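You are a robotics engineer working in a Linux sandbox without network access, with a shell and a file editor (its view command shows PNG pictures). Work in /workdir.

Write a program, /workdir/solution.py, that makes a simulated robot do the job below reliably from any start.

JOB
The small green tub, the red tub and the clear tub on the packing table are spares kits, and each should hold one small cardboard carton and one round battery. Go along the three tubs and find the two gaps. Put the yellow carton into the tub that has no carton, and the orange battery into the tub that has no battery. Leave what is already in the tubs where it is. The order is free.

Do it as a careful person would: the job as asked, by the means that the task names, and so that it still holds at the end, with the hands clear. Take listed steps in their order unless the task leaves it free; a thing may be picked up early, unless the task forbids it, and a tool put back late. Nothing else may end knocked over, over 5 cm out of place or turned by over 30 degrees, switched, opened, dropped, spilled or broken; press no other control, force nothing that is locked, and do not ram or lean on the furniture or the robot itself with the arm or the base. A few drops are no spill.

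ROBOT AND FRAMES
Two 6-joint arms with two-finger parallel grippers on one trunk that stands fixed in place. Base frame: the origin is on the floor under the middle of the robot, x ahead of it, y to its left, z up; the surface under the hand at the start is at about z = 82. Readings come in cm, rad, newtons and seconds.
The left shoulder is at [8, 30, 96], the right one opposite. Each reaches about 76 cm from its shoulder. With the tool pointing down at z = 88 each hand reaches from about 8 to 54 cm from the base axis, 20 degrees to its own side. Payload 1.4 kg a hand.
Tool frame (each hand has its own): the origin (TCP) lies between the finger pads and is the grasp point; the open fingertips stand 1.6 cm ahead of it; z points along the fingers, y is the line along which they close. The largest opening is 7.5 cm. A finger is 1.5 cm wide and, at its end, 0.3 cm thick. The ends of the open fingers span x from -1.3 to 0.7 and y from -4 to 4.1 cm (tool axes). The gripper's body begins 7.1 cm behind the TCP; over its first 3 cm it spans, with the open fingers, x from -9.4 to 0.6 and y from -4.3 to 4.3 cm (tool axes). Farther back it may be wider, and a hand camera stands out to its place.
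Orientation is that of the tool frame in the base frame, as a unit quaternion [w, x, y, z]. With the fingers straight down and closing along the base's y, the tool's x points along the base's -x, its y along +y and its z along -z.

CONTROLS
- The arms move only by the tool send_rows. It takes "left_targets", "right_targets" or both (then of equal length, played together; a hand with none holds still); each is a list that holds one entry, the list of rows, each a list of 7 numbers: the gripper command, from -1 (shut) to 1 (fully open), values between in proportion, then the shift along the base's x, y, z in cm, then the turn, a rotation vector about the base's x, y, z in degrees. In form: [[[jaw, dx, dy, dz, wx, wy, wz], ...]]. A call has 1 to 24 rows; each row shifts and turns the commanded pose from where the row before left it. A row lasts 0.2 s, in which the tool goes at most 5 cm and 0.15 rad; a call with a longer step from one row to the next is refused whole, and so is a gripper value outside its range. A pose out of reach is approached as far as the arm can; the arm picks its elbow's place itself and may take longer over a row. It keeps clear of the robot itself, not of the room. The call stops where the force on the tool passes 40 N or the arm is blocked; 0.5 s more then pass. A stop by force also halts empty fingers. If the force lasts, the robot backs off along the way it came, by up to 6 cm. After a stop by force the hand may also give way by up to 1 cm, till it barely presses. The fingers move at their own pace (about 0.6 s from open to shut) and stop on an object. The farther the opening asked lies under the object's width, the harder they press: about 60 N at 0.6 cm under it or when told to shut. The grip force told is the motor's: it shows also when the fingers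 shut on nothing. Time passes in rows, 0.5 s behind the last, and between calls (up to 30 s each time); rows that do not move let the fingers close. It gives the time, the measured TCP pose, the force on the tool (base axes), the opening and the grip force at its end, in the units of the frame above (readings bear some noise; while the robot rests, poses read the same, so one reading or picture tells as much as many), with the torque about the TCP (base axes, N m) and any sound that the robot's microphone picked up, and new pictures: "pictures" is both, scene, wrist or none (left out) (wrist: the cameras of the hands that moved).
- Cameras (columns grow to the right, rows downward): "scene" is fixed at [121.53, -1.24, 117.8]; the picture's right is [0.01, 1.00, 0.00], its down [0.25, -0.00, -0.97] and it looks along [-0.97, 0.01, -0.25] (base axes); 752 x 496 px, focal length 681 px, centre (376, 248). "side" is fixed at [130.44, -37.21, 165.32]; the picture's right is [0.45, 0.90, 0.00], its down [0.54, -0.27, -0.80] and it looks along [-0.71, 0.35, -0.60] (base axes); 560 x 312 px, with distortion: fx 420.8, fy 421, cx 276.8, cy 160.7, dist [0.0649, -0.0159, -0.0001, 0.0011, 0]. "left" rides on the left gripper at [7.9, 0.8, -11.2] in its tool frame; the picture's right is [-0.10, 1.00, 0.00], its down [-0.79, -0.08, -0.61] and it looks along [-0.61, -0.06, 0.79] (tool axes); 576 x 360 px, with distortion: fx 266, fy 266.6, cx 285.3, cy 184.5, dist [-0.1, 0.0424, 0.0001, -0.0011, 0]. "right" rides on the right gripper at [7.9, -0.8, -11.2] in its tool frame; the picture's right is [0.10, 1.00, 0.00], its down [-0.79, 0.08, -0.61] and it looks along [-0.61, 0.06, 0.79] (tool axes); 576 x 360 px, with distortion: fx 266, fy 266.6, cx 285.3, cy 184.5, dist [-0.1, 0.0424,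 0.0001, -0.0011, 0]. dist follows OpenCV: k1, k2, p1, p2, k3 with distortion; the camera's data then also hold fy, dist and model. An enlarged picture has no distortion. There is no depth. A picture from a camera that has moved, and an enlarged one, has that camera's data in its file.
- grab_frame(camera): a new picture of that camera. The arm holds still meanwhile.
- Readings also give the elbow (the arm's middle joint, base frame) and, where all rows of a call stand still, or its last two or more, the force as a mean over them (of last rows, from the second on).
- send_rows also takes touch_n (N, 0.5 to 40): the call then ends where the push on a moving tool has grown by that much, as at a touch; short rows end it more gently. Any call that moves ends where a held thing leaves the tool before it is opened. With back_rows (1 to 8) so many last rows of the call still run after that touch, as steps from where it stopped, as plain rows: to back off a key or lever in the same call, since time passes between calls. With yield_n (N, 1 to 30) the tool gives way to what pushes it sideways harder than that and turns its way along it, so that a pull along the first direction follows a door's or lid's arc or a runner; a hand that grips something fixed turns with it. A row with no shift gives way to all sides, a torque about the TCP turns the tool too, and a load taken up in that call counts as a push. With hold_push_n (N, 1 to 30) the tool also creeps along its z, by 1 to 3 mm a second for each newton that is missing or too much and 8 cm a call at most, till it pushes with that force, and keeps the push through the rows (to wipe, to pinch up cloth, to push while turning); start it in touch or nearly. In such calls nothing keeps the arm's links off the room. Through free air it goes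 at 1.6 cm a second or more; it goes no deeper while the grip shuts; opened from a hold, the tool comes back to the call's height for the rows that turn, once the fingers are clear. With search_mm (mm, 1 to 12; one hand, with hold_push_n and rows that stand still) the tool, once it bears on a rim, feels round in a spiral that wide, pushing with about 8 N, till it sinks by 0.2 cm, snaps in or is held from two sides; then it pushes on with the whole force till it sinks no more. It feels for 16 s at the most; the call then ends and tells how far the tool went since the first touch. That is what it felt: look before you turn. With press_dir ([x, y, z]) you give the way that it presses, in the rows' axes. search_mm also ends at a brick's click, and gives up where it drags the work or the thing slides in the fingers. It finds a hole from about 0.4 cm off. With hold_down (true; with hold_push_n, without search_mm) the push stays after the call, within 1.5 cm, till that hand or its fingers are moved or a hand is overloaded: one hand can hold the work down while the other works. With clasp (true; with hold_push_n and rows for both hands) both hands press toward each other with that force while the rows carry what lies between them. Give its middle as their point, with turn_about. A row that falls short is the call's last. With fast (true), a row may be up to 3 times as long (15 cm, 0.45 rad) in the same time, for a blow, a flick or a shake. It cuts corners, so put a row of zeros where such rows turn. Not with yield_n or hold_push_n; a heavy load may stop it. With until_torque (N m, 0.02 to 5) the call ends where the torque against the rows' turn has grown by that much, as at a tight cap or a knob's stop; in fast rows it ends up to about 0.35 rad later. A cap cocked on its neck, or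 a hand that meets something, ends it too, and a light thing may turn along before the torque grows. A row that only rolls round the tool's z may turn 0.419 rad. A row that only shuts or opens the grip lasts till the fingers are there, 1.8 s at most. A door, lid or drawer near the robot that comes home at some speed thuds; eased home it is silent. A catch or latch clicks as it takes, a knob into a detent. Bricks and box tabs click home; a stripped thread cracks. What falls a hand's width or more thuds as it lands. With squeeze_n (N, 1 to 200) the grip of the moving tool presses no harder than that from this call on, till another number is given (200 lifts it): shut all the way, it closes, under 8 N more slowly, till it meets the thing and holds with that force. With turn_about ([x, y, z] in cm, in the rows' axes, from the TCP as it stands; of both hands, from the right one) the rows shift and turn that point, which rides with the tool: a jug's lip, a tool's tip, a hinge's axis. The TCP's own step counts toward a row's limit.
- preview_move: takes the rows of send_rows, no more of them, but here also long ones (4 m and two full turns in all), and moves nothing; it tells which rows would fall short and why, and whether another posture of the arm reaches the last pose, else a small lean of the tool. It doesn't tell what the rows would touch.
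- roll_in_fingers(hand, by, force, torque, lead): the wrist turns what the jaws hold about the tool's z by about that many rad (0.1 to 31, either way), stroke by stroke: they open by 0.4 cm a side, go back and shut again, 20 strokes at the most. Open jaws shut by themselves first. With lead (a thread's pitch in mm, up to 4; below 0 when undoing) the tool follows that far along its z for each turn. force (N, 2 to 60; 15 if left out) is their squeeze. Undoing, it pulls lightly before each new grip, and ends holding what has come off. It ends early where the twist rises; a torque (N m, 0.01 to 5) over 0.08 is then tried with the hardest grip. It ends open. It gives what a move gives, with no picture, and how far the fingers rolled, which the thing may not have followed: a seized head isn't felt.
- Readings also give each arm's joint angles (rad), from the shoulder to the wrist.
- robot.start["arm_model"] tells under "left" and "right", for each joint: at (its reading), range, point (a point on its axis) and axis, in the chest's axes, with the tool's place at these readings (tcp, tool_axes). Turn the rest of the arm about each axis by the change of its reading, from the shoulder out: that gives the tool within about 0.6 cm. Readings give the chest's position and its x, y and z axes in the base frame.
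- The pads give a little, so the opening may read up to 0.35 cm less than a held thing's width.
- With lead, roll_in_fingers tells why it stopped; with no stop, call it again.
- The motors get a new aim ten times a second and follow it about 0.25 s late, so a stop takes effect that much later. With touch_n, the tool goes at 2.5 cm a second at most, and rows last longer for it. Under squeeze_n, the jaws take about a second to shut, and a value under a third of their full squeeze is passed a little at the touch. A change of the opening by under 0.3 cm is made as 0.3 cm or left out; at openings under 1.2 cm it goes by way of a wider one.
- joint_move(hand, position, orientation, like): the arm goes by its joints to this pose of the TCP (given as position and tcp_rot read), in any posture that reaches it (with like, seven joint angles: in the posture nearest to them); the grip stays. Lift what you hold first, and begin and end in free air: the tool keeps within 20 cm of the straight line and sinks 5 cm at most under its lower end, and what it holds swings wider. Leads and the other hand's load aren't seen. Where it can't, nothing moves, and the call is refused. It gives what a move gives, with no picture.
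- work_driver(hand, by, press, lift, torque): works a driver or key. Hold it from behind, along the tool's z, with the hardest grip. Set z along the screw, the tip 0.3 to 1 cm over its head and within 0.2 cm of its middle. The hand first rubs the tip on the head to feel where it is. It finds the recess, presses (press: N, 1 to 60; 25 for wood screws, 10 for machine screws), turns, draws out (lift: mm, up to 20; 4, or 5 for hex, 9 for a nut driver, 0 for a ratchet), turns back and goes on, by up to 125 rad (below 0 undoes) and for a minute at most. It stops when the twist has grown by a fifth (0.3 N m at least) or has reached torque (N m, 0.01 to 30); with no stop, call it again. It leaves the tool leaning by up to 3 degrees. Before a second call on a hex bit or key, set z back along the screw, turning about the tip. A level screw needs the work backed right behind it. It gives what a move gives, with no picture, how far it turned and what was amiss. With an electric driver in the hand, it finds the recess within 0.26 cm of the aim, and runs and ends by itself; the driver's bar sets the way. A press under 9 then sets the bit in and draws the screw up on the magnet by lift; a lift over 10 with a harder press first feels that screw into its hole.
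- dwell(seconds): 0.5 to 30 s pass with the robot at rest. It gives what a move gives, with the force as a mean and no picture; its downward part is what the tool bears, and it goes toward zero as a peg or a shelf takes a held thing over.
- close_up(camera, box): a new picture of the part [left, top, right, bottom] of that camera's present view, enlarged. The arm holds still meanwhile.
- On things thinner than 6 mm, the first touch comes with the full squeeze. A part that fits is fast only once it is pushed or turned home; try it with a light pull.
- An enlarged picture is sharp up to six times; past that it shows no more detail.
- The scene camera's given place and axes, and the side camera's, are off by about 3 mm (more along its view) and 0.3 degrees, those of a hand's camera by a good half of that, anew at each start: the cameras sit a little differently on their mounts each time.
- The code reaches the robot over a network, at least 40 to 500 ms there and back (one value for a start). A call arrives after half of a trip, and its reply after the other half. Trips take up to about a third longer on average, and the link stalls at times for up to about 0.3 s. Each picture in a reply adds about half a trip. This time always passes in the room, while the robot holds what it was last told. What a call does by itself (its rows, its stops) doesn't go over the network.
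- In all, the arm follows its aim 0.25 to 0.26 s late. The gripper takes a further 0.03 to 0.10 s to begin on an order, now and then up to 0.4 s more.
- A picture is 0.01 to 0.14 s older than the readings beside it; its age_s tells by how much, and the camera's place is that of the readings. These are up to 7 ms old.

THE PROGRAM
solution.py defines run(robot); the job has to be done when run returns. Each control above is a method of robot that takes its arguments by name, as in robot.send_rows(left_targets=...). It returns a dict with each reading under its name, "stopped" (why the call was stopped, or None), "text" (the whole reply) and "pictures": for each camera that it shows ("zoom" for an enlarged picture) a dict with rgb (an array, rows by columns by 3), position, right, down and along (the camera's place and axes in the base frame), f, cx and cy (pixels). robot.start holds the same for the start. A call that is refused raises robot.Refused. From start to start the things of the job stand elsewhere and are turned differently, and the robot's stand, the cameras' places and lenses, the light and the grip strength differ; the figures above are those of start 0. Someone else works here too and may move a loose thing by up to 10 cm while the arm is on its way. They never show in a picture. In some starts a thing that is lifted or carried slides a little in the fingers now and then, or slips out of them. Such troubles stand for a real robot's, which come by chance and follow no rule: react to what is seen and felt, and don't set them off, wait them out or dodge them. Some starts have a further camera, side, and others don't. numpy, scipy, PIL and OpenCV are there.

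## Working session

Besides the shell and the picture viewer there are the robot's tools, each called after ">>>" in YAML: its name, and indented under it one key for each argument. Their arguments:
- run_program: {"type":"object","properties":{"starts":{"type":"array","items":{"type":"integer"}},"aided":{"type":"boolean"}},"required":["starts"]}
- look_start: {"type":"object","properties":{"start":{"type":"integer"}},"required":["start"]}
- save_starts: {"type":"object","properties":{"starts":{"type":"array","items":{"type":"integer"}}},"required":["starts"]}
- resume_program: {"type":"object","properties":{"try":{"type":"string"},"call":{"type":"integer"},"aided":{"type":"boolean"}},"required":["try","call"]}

Start 0 reads:
clock: 0.0
left_position: [39.89, 29.97, 88.47]
left_tcp_rot: [0.003, 0.004, 1.0, 0.003]
left_ft_force: [-0.5, -0.3, 0.8]
left_wrist_torque: [-0.05, -0.03, 0.04]
left_opening: 7.49
left_gripper_force: 0.2
left_joint angles: [0.005, 0.468, 0.0, 1.625, 1.042, 1.578, -0.003]
left_elbow: [19.91, 29.9, 119.62]
right_position: [39.74, -30.03, 88.46]
right_tcp_rot: [0.0, -0.003, 1.0, -0.003]
right_ft_force: [0.6, 0.3, -0.1]
right_wrist_torque: [0.01, 0.01, 0.01]
right_opening: 7.49
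right_gripper_force: 0.1
right_joint angles: [0.003, 0.468, 0.0, 1.628, 1.045, 1.578, -0.005]
right_elbow: [19.9, -29.99, 119.62]
chest position: [0.0, 0.01, 95.99]
chest axes: [[1.0, 0.0, 0.0], [0.0, 1.0, 0.0], [0.0, 0.0, 1.0]]
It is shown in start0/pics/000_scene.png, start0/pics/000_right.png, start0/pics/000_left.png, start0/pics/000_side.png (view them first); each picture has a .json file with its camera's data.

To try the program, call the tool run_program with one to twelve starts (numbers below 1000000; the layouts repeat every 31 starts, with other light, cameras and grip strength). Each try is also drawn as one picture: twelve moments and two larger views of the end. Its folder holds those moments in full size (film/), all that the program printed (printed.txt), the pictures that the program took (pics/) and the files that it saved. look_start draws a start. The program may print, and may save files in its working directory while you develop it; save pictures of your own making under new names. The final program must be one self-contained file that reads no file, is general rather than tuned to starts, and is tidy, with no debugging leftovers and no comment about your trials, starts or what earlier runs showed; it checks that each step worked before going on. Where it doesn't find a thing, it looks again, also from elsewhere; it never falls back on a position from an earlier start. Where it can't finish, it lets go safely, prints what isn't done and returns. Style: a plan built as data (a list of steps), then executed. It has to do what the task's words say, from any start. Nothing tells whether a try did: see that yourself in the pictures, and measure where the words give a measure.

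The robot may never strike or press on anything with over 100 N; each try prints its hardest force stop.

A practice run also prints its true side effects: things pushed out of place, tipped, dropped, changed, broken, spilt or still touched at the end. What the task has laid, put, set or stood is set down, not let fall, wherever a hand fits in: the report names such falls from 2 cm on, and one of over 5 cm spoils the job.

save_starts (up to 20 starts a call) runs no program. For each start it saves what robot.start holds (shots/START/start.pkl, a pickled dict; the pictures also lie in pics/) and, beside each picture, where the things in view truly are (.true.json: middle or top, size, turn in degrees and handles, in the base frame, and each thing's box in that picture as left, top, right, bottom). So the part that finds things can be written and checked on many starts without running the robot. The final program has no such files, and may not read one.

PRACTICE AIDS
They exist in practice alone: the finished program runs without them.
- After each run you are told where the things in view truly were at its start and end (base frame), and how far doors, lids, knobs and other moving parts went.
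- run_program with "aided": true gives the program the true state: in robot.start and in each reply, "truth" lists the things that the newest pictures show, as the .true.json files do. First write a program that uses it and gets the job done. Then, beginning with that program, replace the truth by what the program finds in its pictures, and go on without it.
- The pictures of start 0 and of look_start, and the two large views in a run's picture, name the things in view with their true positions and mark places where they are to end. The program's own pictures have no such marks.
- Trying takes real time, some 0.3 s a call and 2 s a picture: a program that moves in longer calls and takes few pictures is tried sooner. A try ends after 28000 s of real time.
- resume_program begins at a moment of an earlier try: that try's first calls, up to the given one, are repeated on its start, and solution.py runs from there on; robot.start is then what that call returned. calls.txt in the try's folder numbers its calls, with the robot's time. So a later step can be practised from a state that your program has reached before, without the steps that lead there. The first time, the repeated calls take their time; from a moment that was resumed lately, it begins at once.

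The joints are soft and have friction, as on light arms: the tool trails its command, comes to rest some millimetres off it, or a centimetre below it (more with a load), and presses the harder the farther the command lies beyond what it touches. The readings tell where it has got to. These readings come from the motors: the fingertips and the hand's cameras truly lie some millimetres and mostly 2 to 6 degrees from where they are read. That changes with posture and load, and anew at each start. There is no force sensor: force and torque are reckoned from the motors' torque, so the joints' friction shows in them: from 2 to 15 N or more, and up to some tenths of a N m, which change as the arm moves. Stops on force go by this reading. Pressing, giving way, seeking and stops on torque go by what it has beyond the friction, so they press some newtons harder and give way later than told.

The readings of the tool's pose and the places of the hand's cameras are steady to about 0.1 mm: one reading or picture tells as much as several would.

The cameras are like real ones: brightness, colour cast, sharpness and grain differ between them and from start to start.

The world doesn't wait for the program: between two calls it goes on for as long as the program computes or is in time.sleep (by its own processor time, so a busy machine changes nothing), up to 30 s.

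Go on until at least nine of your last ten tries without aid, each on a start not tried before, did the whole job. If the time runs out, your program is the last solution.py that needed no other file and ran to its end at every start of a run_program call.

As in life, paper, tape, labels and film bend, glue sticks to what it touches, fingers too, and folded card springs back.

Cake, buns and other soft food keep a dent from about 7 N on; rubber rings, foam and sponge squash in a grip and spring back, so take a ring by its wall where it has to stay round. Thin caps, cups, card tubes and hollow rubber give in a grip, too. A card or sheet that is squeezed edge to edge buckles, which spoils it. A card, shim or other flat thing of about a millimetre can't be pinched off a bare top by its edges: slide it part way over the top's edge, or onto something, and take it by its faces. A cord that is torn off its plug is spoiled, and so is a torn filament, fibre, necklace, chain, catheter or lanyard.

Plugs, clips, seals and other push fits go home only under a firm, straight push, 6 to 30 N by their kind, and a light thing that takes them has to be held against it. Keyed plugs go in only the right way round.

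```bash
cd /workdir; ls -laR . | head -50; cat start0/pics/*.json; nproc; free -g; python3 -c "import sys,numpy,scipy,cv2,PIL;print(sys.version,numpy.__version__,scipy.__version__,cv2.__version__,PIL.__version__)"; pip list 2>/dev/null
```

```text
.:
total 16
drwxr-xr-x  4 agent agent 4096 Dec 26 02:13 .
drwxr-xr-x 22 root  root  4096 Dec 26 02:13 ..
drwxr-xr-x  2 agent agent 4096 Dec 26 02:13 pics
drwxr-xr-x  3 agent agent 4096 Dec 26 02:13 start0

./pics:
total 8
drwxr-xr-x 2 agent agent 4096 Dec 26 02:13 .
drwxr-xr-x 4 agent agent 4096 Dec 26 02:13 ..

./start0:
total 12
drwxr-xr-x 3 agent agent 4096 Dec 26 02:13 .
drwxr-xr-x 4 agent agent 4096 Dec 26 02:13 ..
drwxr-xr-x 2 agent agent 4096 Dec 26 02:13 pics

./start0/pics:
total 1356
drwxr-xr-x 2 agent agent   4096 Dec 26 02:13 .
drwxr-xr-x 3 agent agent   4096 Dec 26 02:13 ..
-rw-r--r-- 1 agent agent    272 Jan  1  1970 000_left.json
-rw-r--r-- 1 agent agent 236661 Jan  1  1970 000_left.png
-rw-r--r-- 1 agent agent    271 Jan  1  1970 000_right.json
-rw-r--r-- 1 agent agent 249290 Jan  1  1970 000_right.png
-rw-r--r-- 1 agent agent    195 Jan  1  1970 000_scene.json
-rw-r--r-- 1 agent agent 580989 Jan  1  1970 000_scene.png
-rw-r--r-- 1 agent agent    276 Jan  1  1970 000_side.json
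-rw-r--r-- 1 agent agent 292179 Jan  1  1970 000_side.png
{"position": [31.96, 30.79, 99.58], "right": [0.1059, 0.9943, 0.0089], "down": [0.7825, -0.0889, 0.6163], "along": [0.6136, -0.0583, -0.7875], "f": 266.0, "cx": 285.3, "cy": 184.5, "fy": 266.6, "dist": [-0.1, 0.0424, 0.0001, -0.0011, 0], "model": "radial", "age_s": 0.026}{"position": [31.81, -30.8, 99.65], "right": [-0.1055, 0.9944, -0.0062], "down": [0.7857, 0.0872, 0.6124], "along": [0.6095, 0.0597, -0.7905], "f": 266.0, "cx": 285.3, "cy": 184.5, "fy": 266.6, "dist": [-0.1, 0.0424, 0.0001, -0.0011, 0], "model": "radial", "age_s": 0.02}{"position": [121.53, -1.24, 117.8], "right": [0.0137, 0.9999, 0.0], "down": [0.2539, -0.0035, -0.9672], "along": [-0.9671, 0.0132, -0.2539], "f": 681.4, "cx": 376.0, "cy": 248.0, "age_s": 0.016}{"position": [130.44, -37.21, 165.32], "right": [0.4452, 0.8954, 0.0], "down": [0.5412, -0.2691, -0.7967], "along": [-0.7134, 0.3547, -0.6044], "f": 420.8, "cx": 276.8, "cy": 160.7, "fy": 421.0, "dist": [0.0649, -0.0159, -0.0001, 0.0011, 0], "model": "radial", "age_s": 0.019}2
               total        used        free      shared  buff/cache   available
Mem:               3           0           3           0           0           3
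Swap:              0           0           0
3.13.15 (main, Aug  5 2026, 12:25:43) [GCC 15.3.0] 2.3.5 1.16.1 4.12.0 12.3.0
```

View /workdir/start0/pics/000_scene.png

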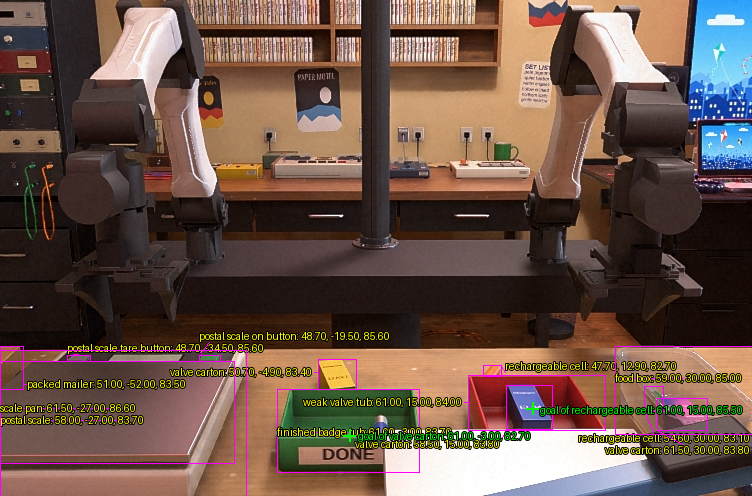

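View /workdir/start0/pics/000_side.png

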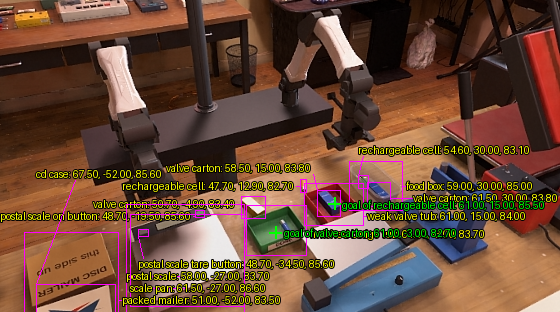

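View /workdir/start0/pics/000_left.png

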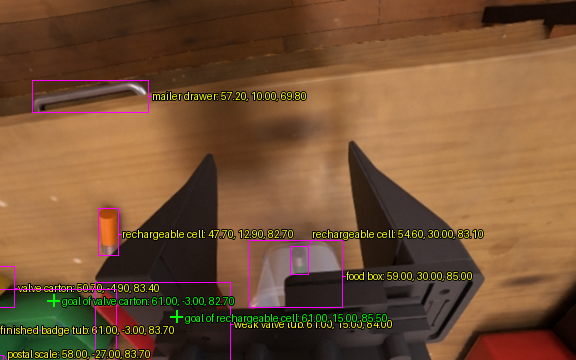

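View /workdir/start0/pics/000_right.png

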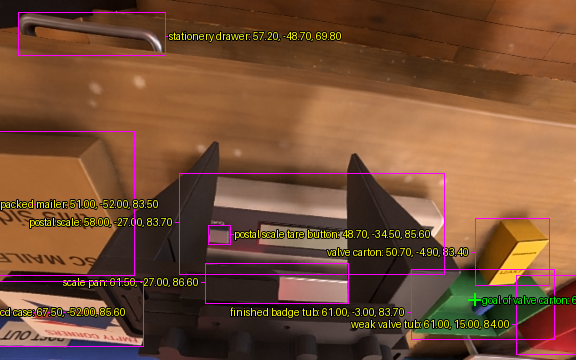

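>>> save_starts:
  starts: [0,1,2,3,4,5,6,7,8,9,10,11,12,13,14,15,16,17,18,19]

```text
shots/0: start.pkl, pics/000_scene.true.json, pics/000_right.true.json, pics/000_left.true.json, pics/000_side.true.json
shots/1: start.pkl, pics/000_scene.true.json, pics/000_right.true.json, pics/000_left.true.json, pics/000_side.true.json
shots/2: start.pkl, pics/000_scene.true.json, pics/000_right.true.json, pics/000_left.true.json, pics/000_side.true.json
shots/3: start.pkl, pics/000_scene.true.json, pics/000_right.true.json, pics/000_left.true.json, pics/000_side.true.json
shots/4: start.pkl, pics/000_scene.true.json, pics/000_right.true.json, pics/000_left.true.json, pics/000_side.true.json
shots/5: start.pkl, pics/000_scene.true.json, pics/000_right.true.json, pics/000_left.true.json, pics/000_side.true.json
shots/6: start.pkl, pics/000_scene.true.json, pics/000_right.true.json, pics/000_left.true.json, pics/000_side.true.json
shots/7: start.pkl, pics/000_scene.true.json, pics/000_right.true.json, pics/000_left.true.json, pics/000_side.true.json
shots/8: start.pkl, pics/000_scene.true.json, pics/000_right.true.json, pics/000_left.true.json, pics/000_side.true.json
shots/9: start.pkl, pics/000_scene.true.json, pics/000_right.true.json, pics/000_left.true.json, pics/000_side.true.json
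shots/10: start.pkl, pics/000_scene.true.json, pics/000_right.true.json, pics/000_left.true.json, pics/000_side.true.json
shots/11: start.pkl, pics/000_scene.true.json, pics/000_right.true.json, pics/000_left.true.json, pics/000_side.true.json
shots/12: start.pkl, pics/000_scene.true.json, pics/000_right.true.json, pics/000_left.true.json, pics/000_side.true.json
shots/13: start.pkl, pics/000_scene.true.json, pics/000_right.true.json, pics/000_left.true.json, pics/000_side.true.json
shots/14: start.pkl, pics/000_scene.true.json, pics/000_right.true.json, pics/000_left.true.json, pics/000_side.true.json
shots/15: start.pkl, pics/000_scene.true.json, pics/000_right.true.json, pics/000_left.true.json, pics/000_side.true.json
shots/16: start.pkl, pics/000_scene.true.json, pics/000_right.true.json, pics/000_left.true.json, pics/000_side.true.json
shots/17: start.pkl, pics/000_scene.true.json, pics/000_right.true.json, pics/000_left.true.json, pics/000_side.true.json
shots/18: start.pkl, pics/000_scene.true.json, pics/000_right.true.json, pics/000_left.true.json, pics/000_side.true.json
shots/19: start.pkl, pics/000_scene.true.json, pics/000_right.true.json, pics/000_left.true.json, pics/000_side.true.json
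```

>>> save_starts:
  starts: [20,21,22,23,24,25,26,27,28,29,30,31,32,33,34,35,36,37,38,39]

```text
shots/20: start.pkl, pics/000_scene.true.json, pics/000_right.true.json, pics/000_left.true.json, pics/000_side.true.json
shots/21: start.pkl, pics/000_scene.true.json, pics/000_right.true.json, pics/000_left.true.json, pics/000_side.true.json
shots/22: start.pkl, pics/000_scene.true.json, pics/000_right.true.json, pics/000_left.true.json, pics/000_side.true.json
shots/23: start.pkl, pics/000_scene.true.json, pics/000_right.true.json, pics/000_left.true.json, pics/000_side.true.json
shots/24: start.pkl, pics/000_scene.true.json, pics/000_right.true.json, pics/000_left.true.json, pics/000_side.true.json
shots/25: start.pkl, pics/000_scene.true.json, pics/000_right.true.json, pics/000_left.true.json, pics/000_side.true.json
shots/26: start.pkl, pics/000_scene.true.json, pics/000_right.true.json, pics/000_left.true.json, pics/000_side.true.json
shots/27: start.pkl, pics/000_scene.true.json, pics/000_right.true.json, pics/000_left.true.json, pics/000_side.true.json
shots/28: start.pkl, pics/000_scene.true.json, pics/000_right.true.json, pics/000_left.true.json, pics/000_side.true.json
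shots/29: start.pkl, pics/000_scene.true.json, pics/000_right.true.json, pics/000_left.true.json, pics/000_side.true.json
shots/30: start.pkl, pics/000_scene.true.json, pics/000_right.true.json, pics/000_left.true.json, pics/000_side.true.json
shots/31: start.pkl, pics/000_scene.true.json, pics/000_right.true.json, pics/000_left.true.json, pics/000_side.true.json
shots/32: start.pkl, pics/000_scene.true.json, pics/000_right.true.json, pics/000_left.true.json, pics/000_side.true.json
shots/33: start.pkl, pics/000_scene.true.json, pics/000_right.true.json, pics/000_left.true.json, pics/000_side.true.json
shots/34: start.pkl, pics/000_scene.true.json, pics/000_right.true.json, pics/000_left.true.json, pics/000_side.true.json
shots/35: start.pkl, pics/000_scene.true.json, pics/000_right.true.json, pics/000_left.true.json, pics/000_side.true.json
shots/36: start.pkl, pics/000_scene.true.json, pics/000_right.true.json, pics/000_left.true.json, pics/000_side.true.json
shots/37: start.pkl, pics/000_scene.true.json, pics/000_right.true.json, pics/000_left.true.json, pics/000_side.true.json
shots/38: start.pkl, pics/000_scene.true.json, pics/000_right.true.json, pics/000_left.true.json, pics/000_side.true.json
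shots/39: start.pkl, pics/000_scene.true.json, pics/000_right.true.json, pics/000_left.true.json, pics/000_side.true.json
```

```bash
cd /workdir; ls shots/0 shots/0/pics; cat shots/0/pics/000_scene.true.json; echo; cat shots/0/pics/000_side.true.json; echo; python3 -c "
import pickle
s=pickle.load(open('shots/0/start.pkl','rb'))
for k,v in s.items():
    if k=='pictures':
        for c,p in v.items(): print(c,{a:(b.shape if a=='rgb' else b) for a,b in p.items()})
    else: print(k,':',v)
"
```

```text
shots/0:
pics
start.pkl

shots/0/pics:
000_left.json
000_left.png
000_left.true.json
000_right.json
000_right.png
000_right.true.json
000_scene.json
000_scene.png
000_scene.true.json
000_side.json
000_side.png
000_side.true.json
{"time_s": 0.0, "things": [{"name": "valve carton", "centre": [50.7, -4.9, 83.4], "size": [2.8, 7.5, 2.8], "yaw": 104.0, "tilt": 0, "foot_top_z": [82.0, 84.8], "box": [318, 359, 356, 389]}, {"name": "finished badge tub", "centre": [61.0, -3.0, 83.7], "size": [13.0, 10.0, 3.5], "yaw": 90.0, "tilt": 0, "foot_top_z": [82.0, 85.5], "box": [277, 389, 419, 472]}, {"name": "rechargeable cell", "centre": [47.7, 12.9, 82.7], "size": [1.4, 5.0, 1.4], "yaw": -116.0, "tilt": 0, "foot_top_z": [82.0, 83.4], "box": [483, 365, 501, 376]}, {"name": "weak valve tub", "centre": [61.0, 15.0, 84.0], "size": [11.0, 14.0, 4.0], "yaw": 90.0, "tilt": 0, "foot_top_z": [82.0, 86.0], "box": [468, 375, 605, 430]}, {"name": "postal scale tare button", "centre": [48.7, -34.5, 85.6], "handles": [[48.7, -34.5, 85.9]], "moves": "slides", "axis": [0.0, 0.0, -1.0], "now": -0.0, "shut_open": [0.0, 0.2], "box": [67, 355, 90, 361]}, {"name": "postal scale on button", "centre": [48.7, -19.5, 85.6], "handles": [[48.7, -19.5, 85.9]], "moves": "slides", "axis": [0.0, 0.0, -1.0], "now": -0.0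, "shut_open": [0.0, 0.2], "box": [199, 355, 220, 361]}, {"name": "rechargeable cell", "centre": [54.6, 30.0, 83.1], "size": [1.4, 5.0, 1.4], "yaw": 90.0, "tilt": 0, "foot_top_z": [82.4, 83.8], "box": [644, 386, 663, 411]}, {"name": "postal scale", "centre": [58.0, -27.0, 83.7], "size": [22.0, 26.0, 3.4], "yaw": -90.0, "tilt": 0, "foot_top_z": [82.0, 85.4], "box": [0, 350, 246, 496]}, {"name": "food box", "centre": [59.0, 30.0, 85.0], "size": [16.2, 9.0, 6.1], "yaw": -180.0, "tilt": 0, "foot_top_z": [82.0, 88.1], "box": [615, 346, 752, 434]}, {"name": "scale pan", "centre": [61.5, -27.0, 86.6], "moves": "slides", "axis": [0.0, 0.0, -1.0], "now": -0.0, "shut_open": [-0.2, 0.8], "box": [0, 361, 234, 463]}, {"name": "valve carton", "centre": [61.5, 30.0, 83.8], "size": [2.8, 7.5, 2.8], "yaw": 90.0, "tilt": 0, "foot_top_z": [82.4, 85.2], "box": [657, 398, 707, 430]}, {"name": "valve carton", "centre": [58.5, 15.0, 83.8], "size": [2.8, 7.5, 2.8], "yaw": 90.0, "tilt": 0, "foot_top_z": [82.4, 85.2], "box": [506, 385, 552, 429]}, {"name": "packed mailer", "centre": [51.0, -52.0, 83.5], "size": [17.0, 15.0, 3.0], "yaw": -86.0, "tilt": 0, "foot_top_z": [82.0, 85.0], "box": [0, 346, 23, 389]}, {"name": "stationery drawer", "centre": [57.2, -48.7, 69.8], "handles": [[37.2, -48.7, 72.6]], "moves": "slides", "axis": [-1.0, 0.0, 0.0], "now": 0.0, "shut_open": [0.0, 33.6]}, {"name": "mailer drawer", "centre": [57.2, 10.0, 69.8], "handles": [[37.2, 10.0, 72.6]], "moves": "slides", "axis": [-1.0, 0.0, 0.0], "now": 0.0, "shut_open": [0.0, 33.6]}, {"name": "cd case", "centre": [67.5, -52.0, 85.6], "size": [14.2, 12.5, 1.0], "yaw": -93.0, "tilt": 0, "foot_top_z": [85.1, 86.2]}]}
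{"time_s": 0.0, "things": [{"name": "valve carton", "centre": [50.7, -4.9, 83.4], "size": [2.8, 7.5, 2.8], "yaw": 104.0, "tilt": 0, "foot_top_z": [82.0, 84.8], "box": [241, 196, 265, 218]}, {"name": "finished badge tub", "centre": [61.0, -3.0, 83.7], "size": [13.0, 10.0, 3.5], "yaw": 90.0, "tilt": 0, "foot_top_z": [82.0, 85.5], "box": [246, 205, 306, 255]}, {"name": "rechargeable cell", "centre": [47.7, 12.9, 82.7], "size": [1.4, 5.0, 1.4], "yaw": -116.0, "tilt": 0, "foot_top_z": [82.0, 83.4], "box": [300, 179, 306, 192]}, {"name": "weak valve tub", "centre": [61.0, 15.0, 84.0], "size": [11.0, 14.0, 4.0], "yaw": 90.0, "tilt": 0, "foot_top_z": [82.0, 86.0], "box": [304, 183, 363, 225]}, {"name": "postal scale tare button", "centre": [48.7, -34.5, 85.6], "handles": [[48.7, -34.5, 85.9]], "moves": "slides", "axis": [0.0, 0.0, -1.0], "now": -0.0, "shut_open": [0.0, 0.2], "box": [138, 229, 148, 236]}, {"name": "postal scale on button", "centre": [48.7, -19.5, 85.6], "handles": [[48.7, -19.5, 85.9]], "moves": "slides", "axis": [0.0, 0.0, -1.0], "now": -0.0, "shut_open": [0.0, 0.2], "box": [195, 210, 204, 217]}, {"name": "rechargeable cell", "centre": [54.6, 30.0, 83.1], "size": [1.4, 5.0, 1.4], "yaw": 90.0, "tilt": 0, "foot_top_z": [82.4, 83.8], "box": [358, 175, 368, 188]}, {"name": "postal scale", "centre": [58.0, -27.0, 83.7], "size": [22.0, 26.0, 3.4], "yaw": -90.0, "tilt": 0, "foot_top_z": [82.0, 85.4], "box": [126, 204, 244, 315]}, {"name": "food box", "centre": [59.0, 30.0, 85.0], "size": [16.2, 9.0, 6.1], "yaw": -180.0, "tilt": 0, "foot_top_z": [82.0, 88.1], "box": [349, 161, 402, 210]}, {"name": "scale pan", "centre": [61.5, -27.0, 86.6], "moves": "slides", "axis": [0.0, 0.0, -1.0], "now": -0.0, "shut_open": [-0.2, 0.8], "box": [130, 214, 244, 306]}, {"name": "valve carton",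 "centre": [61.5, 30.0, 83.8], "size": [2.8, 7.5, 2.8], "yaw": 90.0, "tilt": 0, "foot_top_z": [82.4, 85.2], "box": [367, 182, 390, 206]}, {"name": "valve carton", "centre": [58.5, 15.0, 83.8], "size": [2.8, 7.5, 2.8], "yaw": 90.0, "tilt": 0, "foot_top_z": [82.4, 85.2], "box": [317, 190, 340, 216]}, {"name": "packed mailer", "centre": [51.0, -52.0, 83.5], "size": [17.0, 15.0, 3.0], "yaw": -86.0, "tilt": 0, "foot_top_z": [82.0, 85.0], "box": [24, 232, 118, 314]}, {"name": "stationery drawer", "centre": [57.2, -48.7, 69.8], "handles": [[37.2, -48.7, 72.6]], "moves": "slides", "axis": [-1.0, 0.0, 0.0], "now": 0.0, "shut_open": [0.0, 33.6]}, {"name": "mailer drawer", "centre": [57.2, 10.0, 69.8], "handles": [[37.2, 10.0, 72.6]], "moves": "slides", "axis": [-1.0, 0.0, 0.0], "now": 0.0, "shut_open": [0.0, 33.6]}, {"name": "cd case", "centre": [67.5, -52.0, 85.6], "size": [14.2, 12.5, 1.0], "yaw": -93.0, "tilt": 0, "foot_top_z": [85.1, 86.2], "box": [36, 284, 115, 324]}]}
stopped : None
text : clock: 0.0
left_position: [39.89, 29.97, 88.47]
left_tcp_rot: [0.003, 0.004, 1.0, 0.003]
left_ft_force: [-0.5, -0.3, 0.8]
left_wrist_torque: [-0.05, -0.03, 0.04]
left_opening: 7.49
left_gripper_force: 0.2
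left_joint angles: [0.005, 0.468, 0.0, 1.625, 1.042, 1.578, -0.003]
left_elbow: [19.91, 29.9, 119.62]
right_position: [39.74, -30.03, 88.46]
right_tcp_rot: [0.0, -0.003, 1.0, -0.003]
right_ft_force: [0.6, 0.3, -0.1]
right_wrist_torque: [0.01, 0.01, 0.01]
right_opening: 7.49
right_gripper_force: 0.1
right_joint angles: [0.003, 0.468, 0.0, 1.628, 1.045, 1.578, -0.005]
right_elbow: [19.9, -29.99, 119.62]
chest position: [0.0, 0.01, 95.99]
chest axes: [[1.0, 0.0, 0.0], [0.0, 1.0, 0.0], [0.0, 0.0, 1.0]]
clock : 0.0
left_position : [39.89, 29.97, 88.47]
left_tcp_rot : [0.003, 0.004, 1.0, 0.003]
left_ft_force : [-0.5, -0.3, 0.8]
left_wrist_torque : [-0.05, -0.03, 0.04]
left_opening : 7.49
left_gripper_force : 0.2
left_joint angles : [0.005, 0.468, 0.0, 1.625, 1.042, 1.578, -0.003]
left_elbow : [19.91, 29.9, 119.62]
right_position : [39.74, -30.03, 88.46]
right_tcp_rot : [0.0, -0.003, 1.0, -0.003]
right_ft_force : [0.6, 0.3, -0.1]
right_wrist_torque : [0.01, 0.01, 0.01]
right_opening : 7.49
right_gripper_force : 0.1
right_joint angles : [0.003, 0.468, 0.0, 1.628, 1.045, 1.578, -0.005]
right_elbow : [19.9, -29.99, 119.62]
chest position : [0.0, 0.01, 95.99]
chest axes : [[1.0, 0.0, 0.0], [0.0, 1.0, 0.0], [0.0, 0.0, 1.0]]
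scene {'position': array([121.53,  -1.24, 117.8 ]), 'right': array([0.0137, 0.9999, 0.    ]), 'down': array([ 0.2539, -0.0035, -0.9672]), 'along': array([-0.9671,  0.0132, -0.2539]), 'f': 681.4, 'cx': 376.0, 'cy': 248.0, 'age_s': 0.016, 'rgb': (496, 752, 3)}
right {'position': array([ 31.81, -30.8 ,  99.65]), 'right': array([-0.1055,  0.9944, -0.0062]), 'down': array([0.7857, 0.0872, 0.6124]), 'along': array([ 0.6095,  0.0597, -0.7905]), 'f': 266.0, 'cx': 285.3, 'cy': 184.5, 'fy': 266.6, 'dist': array([-0.1   ,  0.0424,  0.0001, -0.0011,  0.    ]), 'model': 'radial', 'age_s': 0.02, 'rgb': (360, 576, 3)}
left {'position': array([31.96, 30.79, 99.58]), 'right': array([0.1059, 0.9943, 0.0089]), 'down': array([ 0.7825, -0.0889,  0.6163]), 'along': array([ 0.6136, -0.0583, -0.7875]), 'f': 266.0, 'cx': 285.3, 'cy': 184.5, 'fy': 266.6, 'dist': array([-0.1   ,  0.0424,  0.0001, -0.0011,  0.    ]), 'model': 'radial', 'age_s': 0.026, 'rgb': (360, 576, 3)}
side {'position': array([130.44, -37.21, 165.32]), 'right': array([0.4452, 0.8954, 0.    ]), 'down': array([ 0.5412, -0.2691, -0.7967]), 'along': array([-0.7134,  0.3547, -0.6044]), 'f': 420.8, 'cx': 276.8, 'cy': 160.7, 'fy': 421.0, 'dist': array([ 0.0649, -0.0159, -0.0001,  0.0011,  0.    ]), 'model': 'radial', 'age_s': 0.019, 'rgb': (312, 560, 3)}
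arm_model : {'left': {'at': [0.00506, 0.46827, 0.0, 1.62525, 1.04179, 1.5783, -0.00384], 'range': [[-2.58309, 3.01942], [-1.53589, 2.05949], [0.0, 0.0], [0.03491, 3.05433], [-1.53589, 1.53589], [0.03491, 3.10669], [-2.05949, 2.05949]], 'point': [[6.0, 30.0, -4.09], [8.0, 29.99, 0.0], [8.0, 29.99, 0.0], [19.92, 29.93, 23.56], [44.14, 29.8, 16.53], [48.14, 29.79, 9.15], [44.21, 29.83, 5.6]], 'axis': [[0.0, 0.0, -1.0], [0.0051, 1.0, 0.0], [0.0, 0.0, 0.0], [0.0051, 1.0, 0.0], [0.0051, 1.0, 0.0], [1.0, -0.0051, 0.0063], [-0.0064, -0.0075, 1.0]], 'slides': [False, False, False, False, False, False, False], 'tcp': [39.89, 29.97, -7.53], 'tool_axes': [[-0.9999, 0.009, -0.0063], [0.009, 0.9999, 0.0076], [0.0064, 0.0075, -1.0]]}, 'right': {'at': [0.00297, 0.4674, 0.0, 1.62804, 1.04528, 1.57813, -0.00454], 'range': [[-2.58309, 3.01942], [-1.53589, 2.05949], [0.0, 0.0], [0.03491, 3.05433], [-1.53589, 1.53589], [0.03491, 3.10669], [-2.05949, 2.05949]], 'point': [[6.0, -30.0, -4.09], [8.0, -29.99, 0.0], [8.0, -29.99, 0.0], [19.89, -29.96, 23.57], [44.1, -29.88, 16.49], [48.06, -29.87, 9.09], [44.11, -29.91, 5.56]], 'axis': [[0.0, 0.0, 1.0], [-0.003, 1.0, 0.0], [0.0, 0.0, 0.0], [-0.003, 1.0, 0.0], [-0.003, 1.0, 0.0], [-1.0, -0.003, -0.0008], [0.0008, -0.0073, -1.0]], 'slides': [False, False, False, False, False, False, False], 'tcp': [39.72, -30.04, -7.54], 'tool_axes': [[-1.0, -0.0075, -0.0008], [-0.0075, 0.9999, -0.0073], [0.0008, -0.0073, -1.0]]}}
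```

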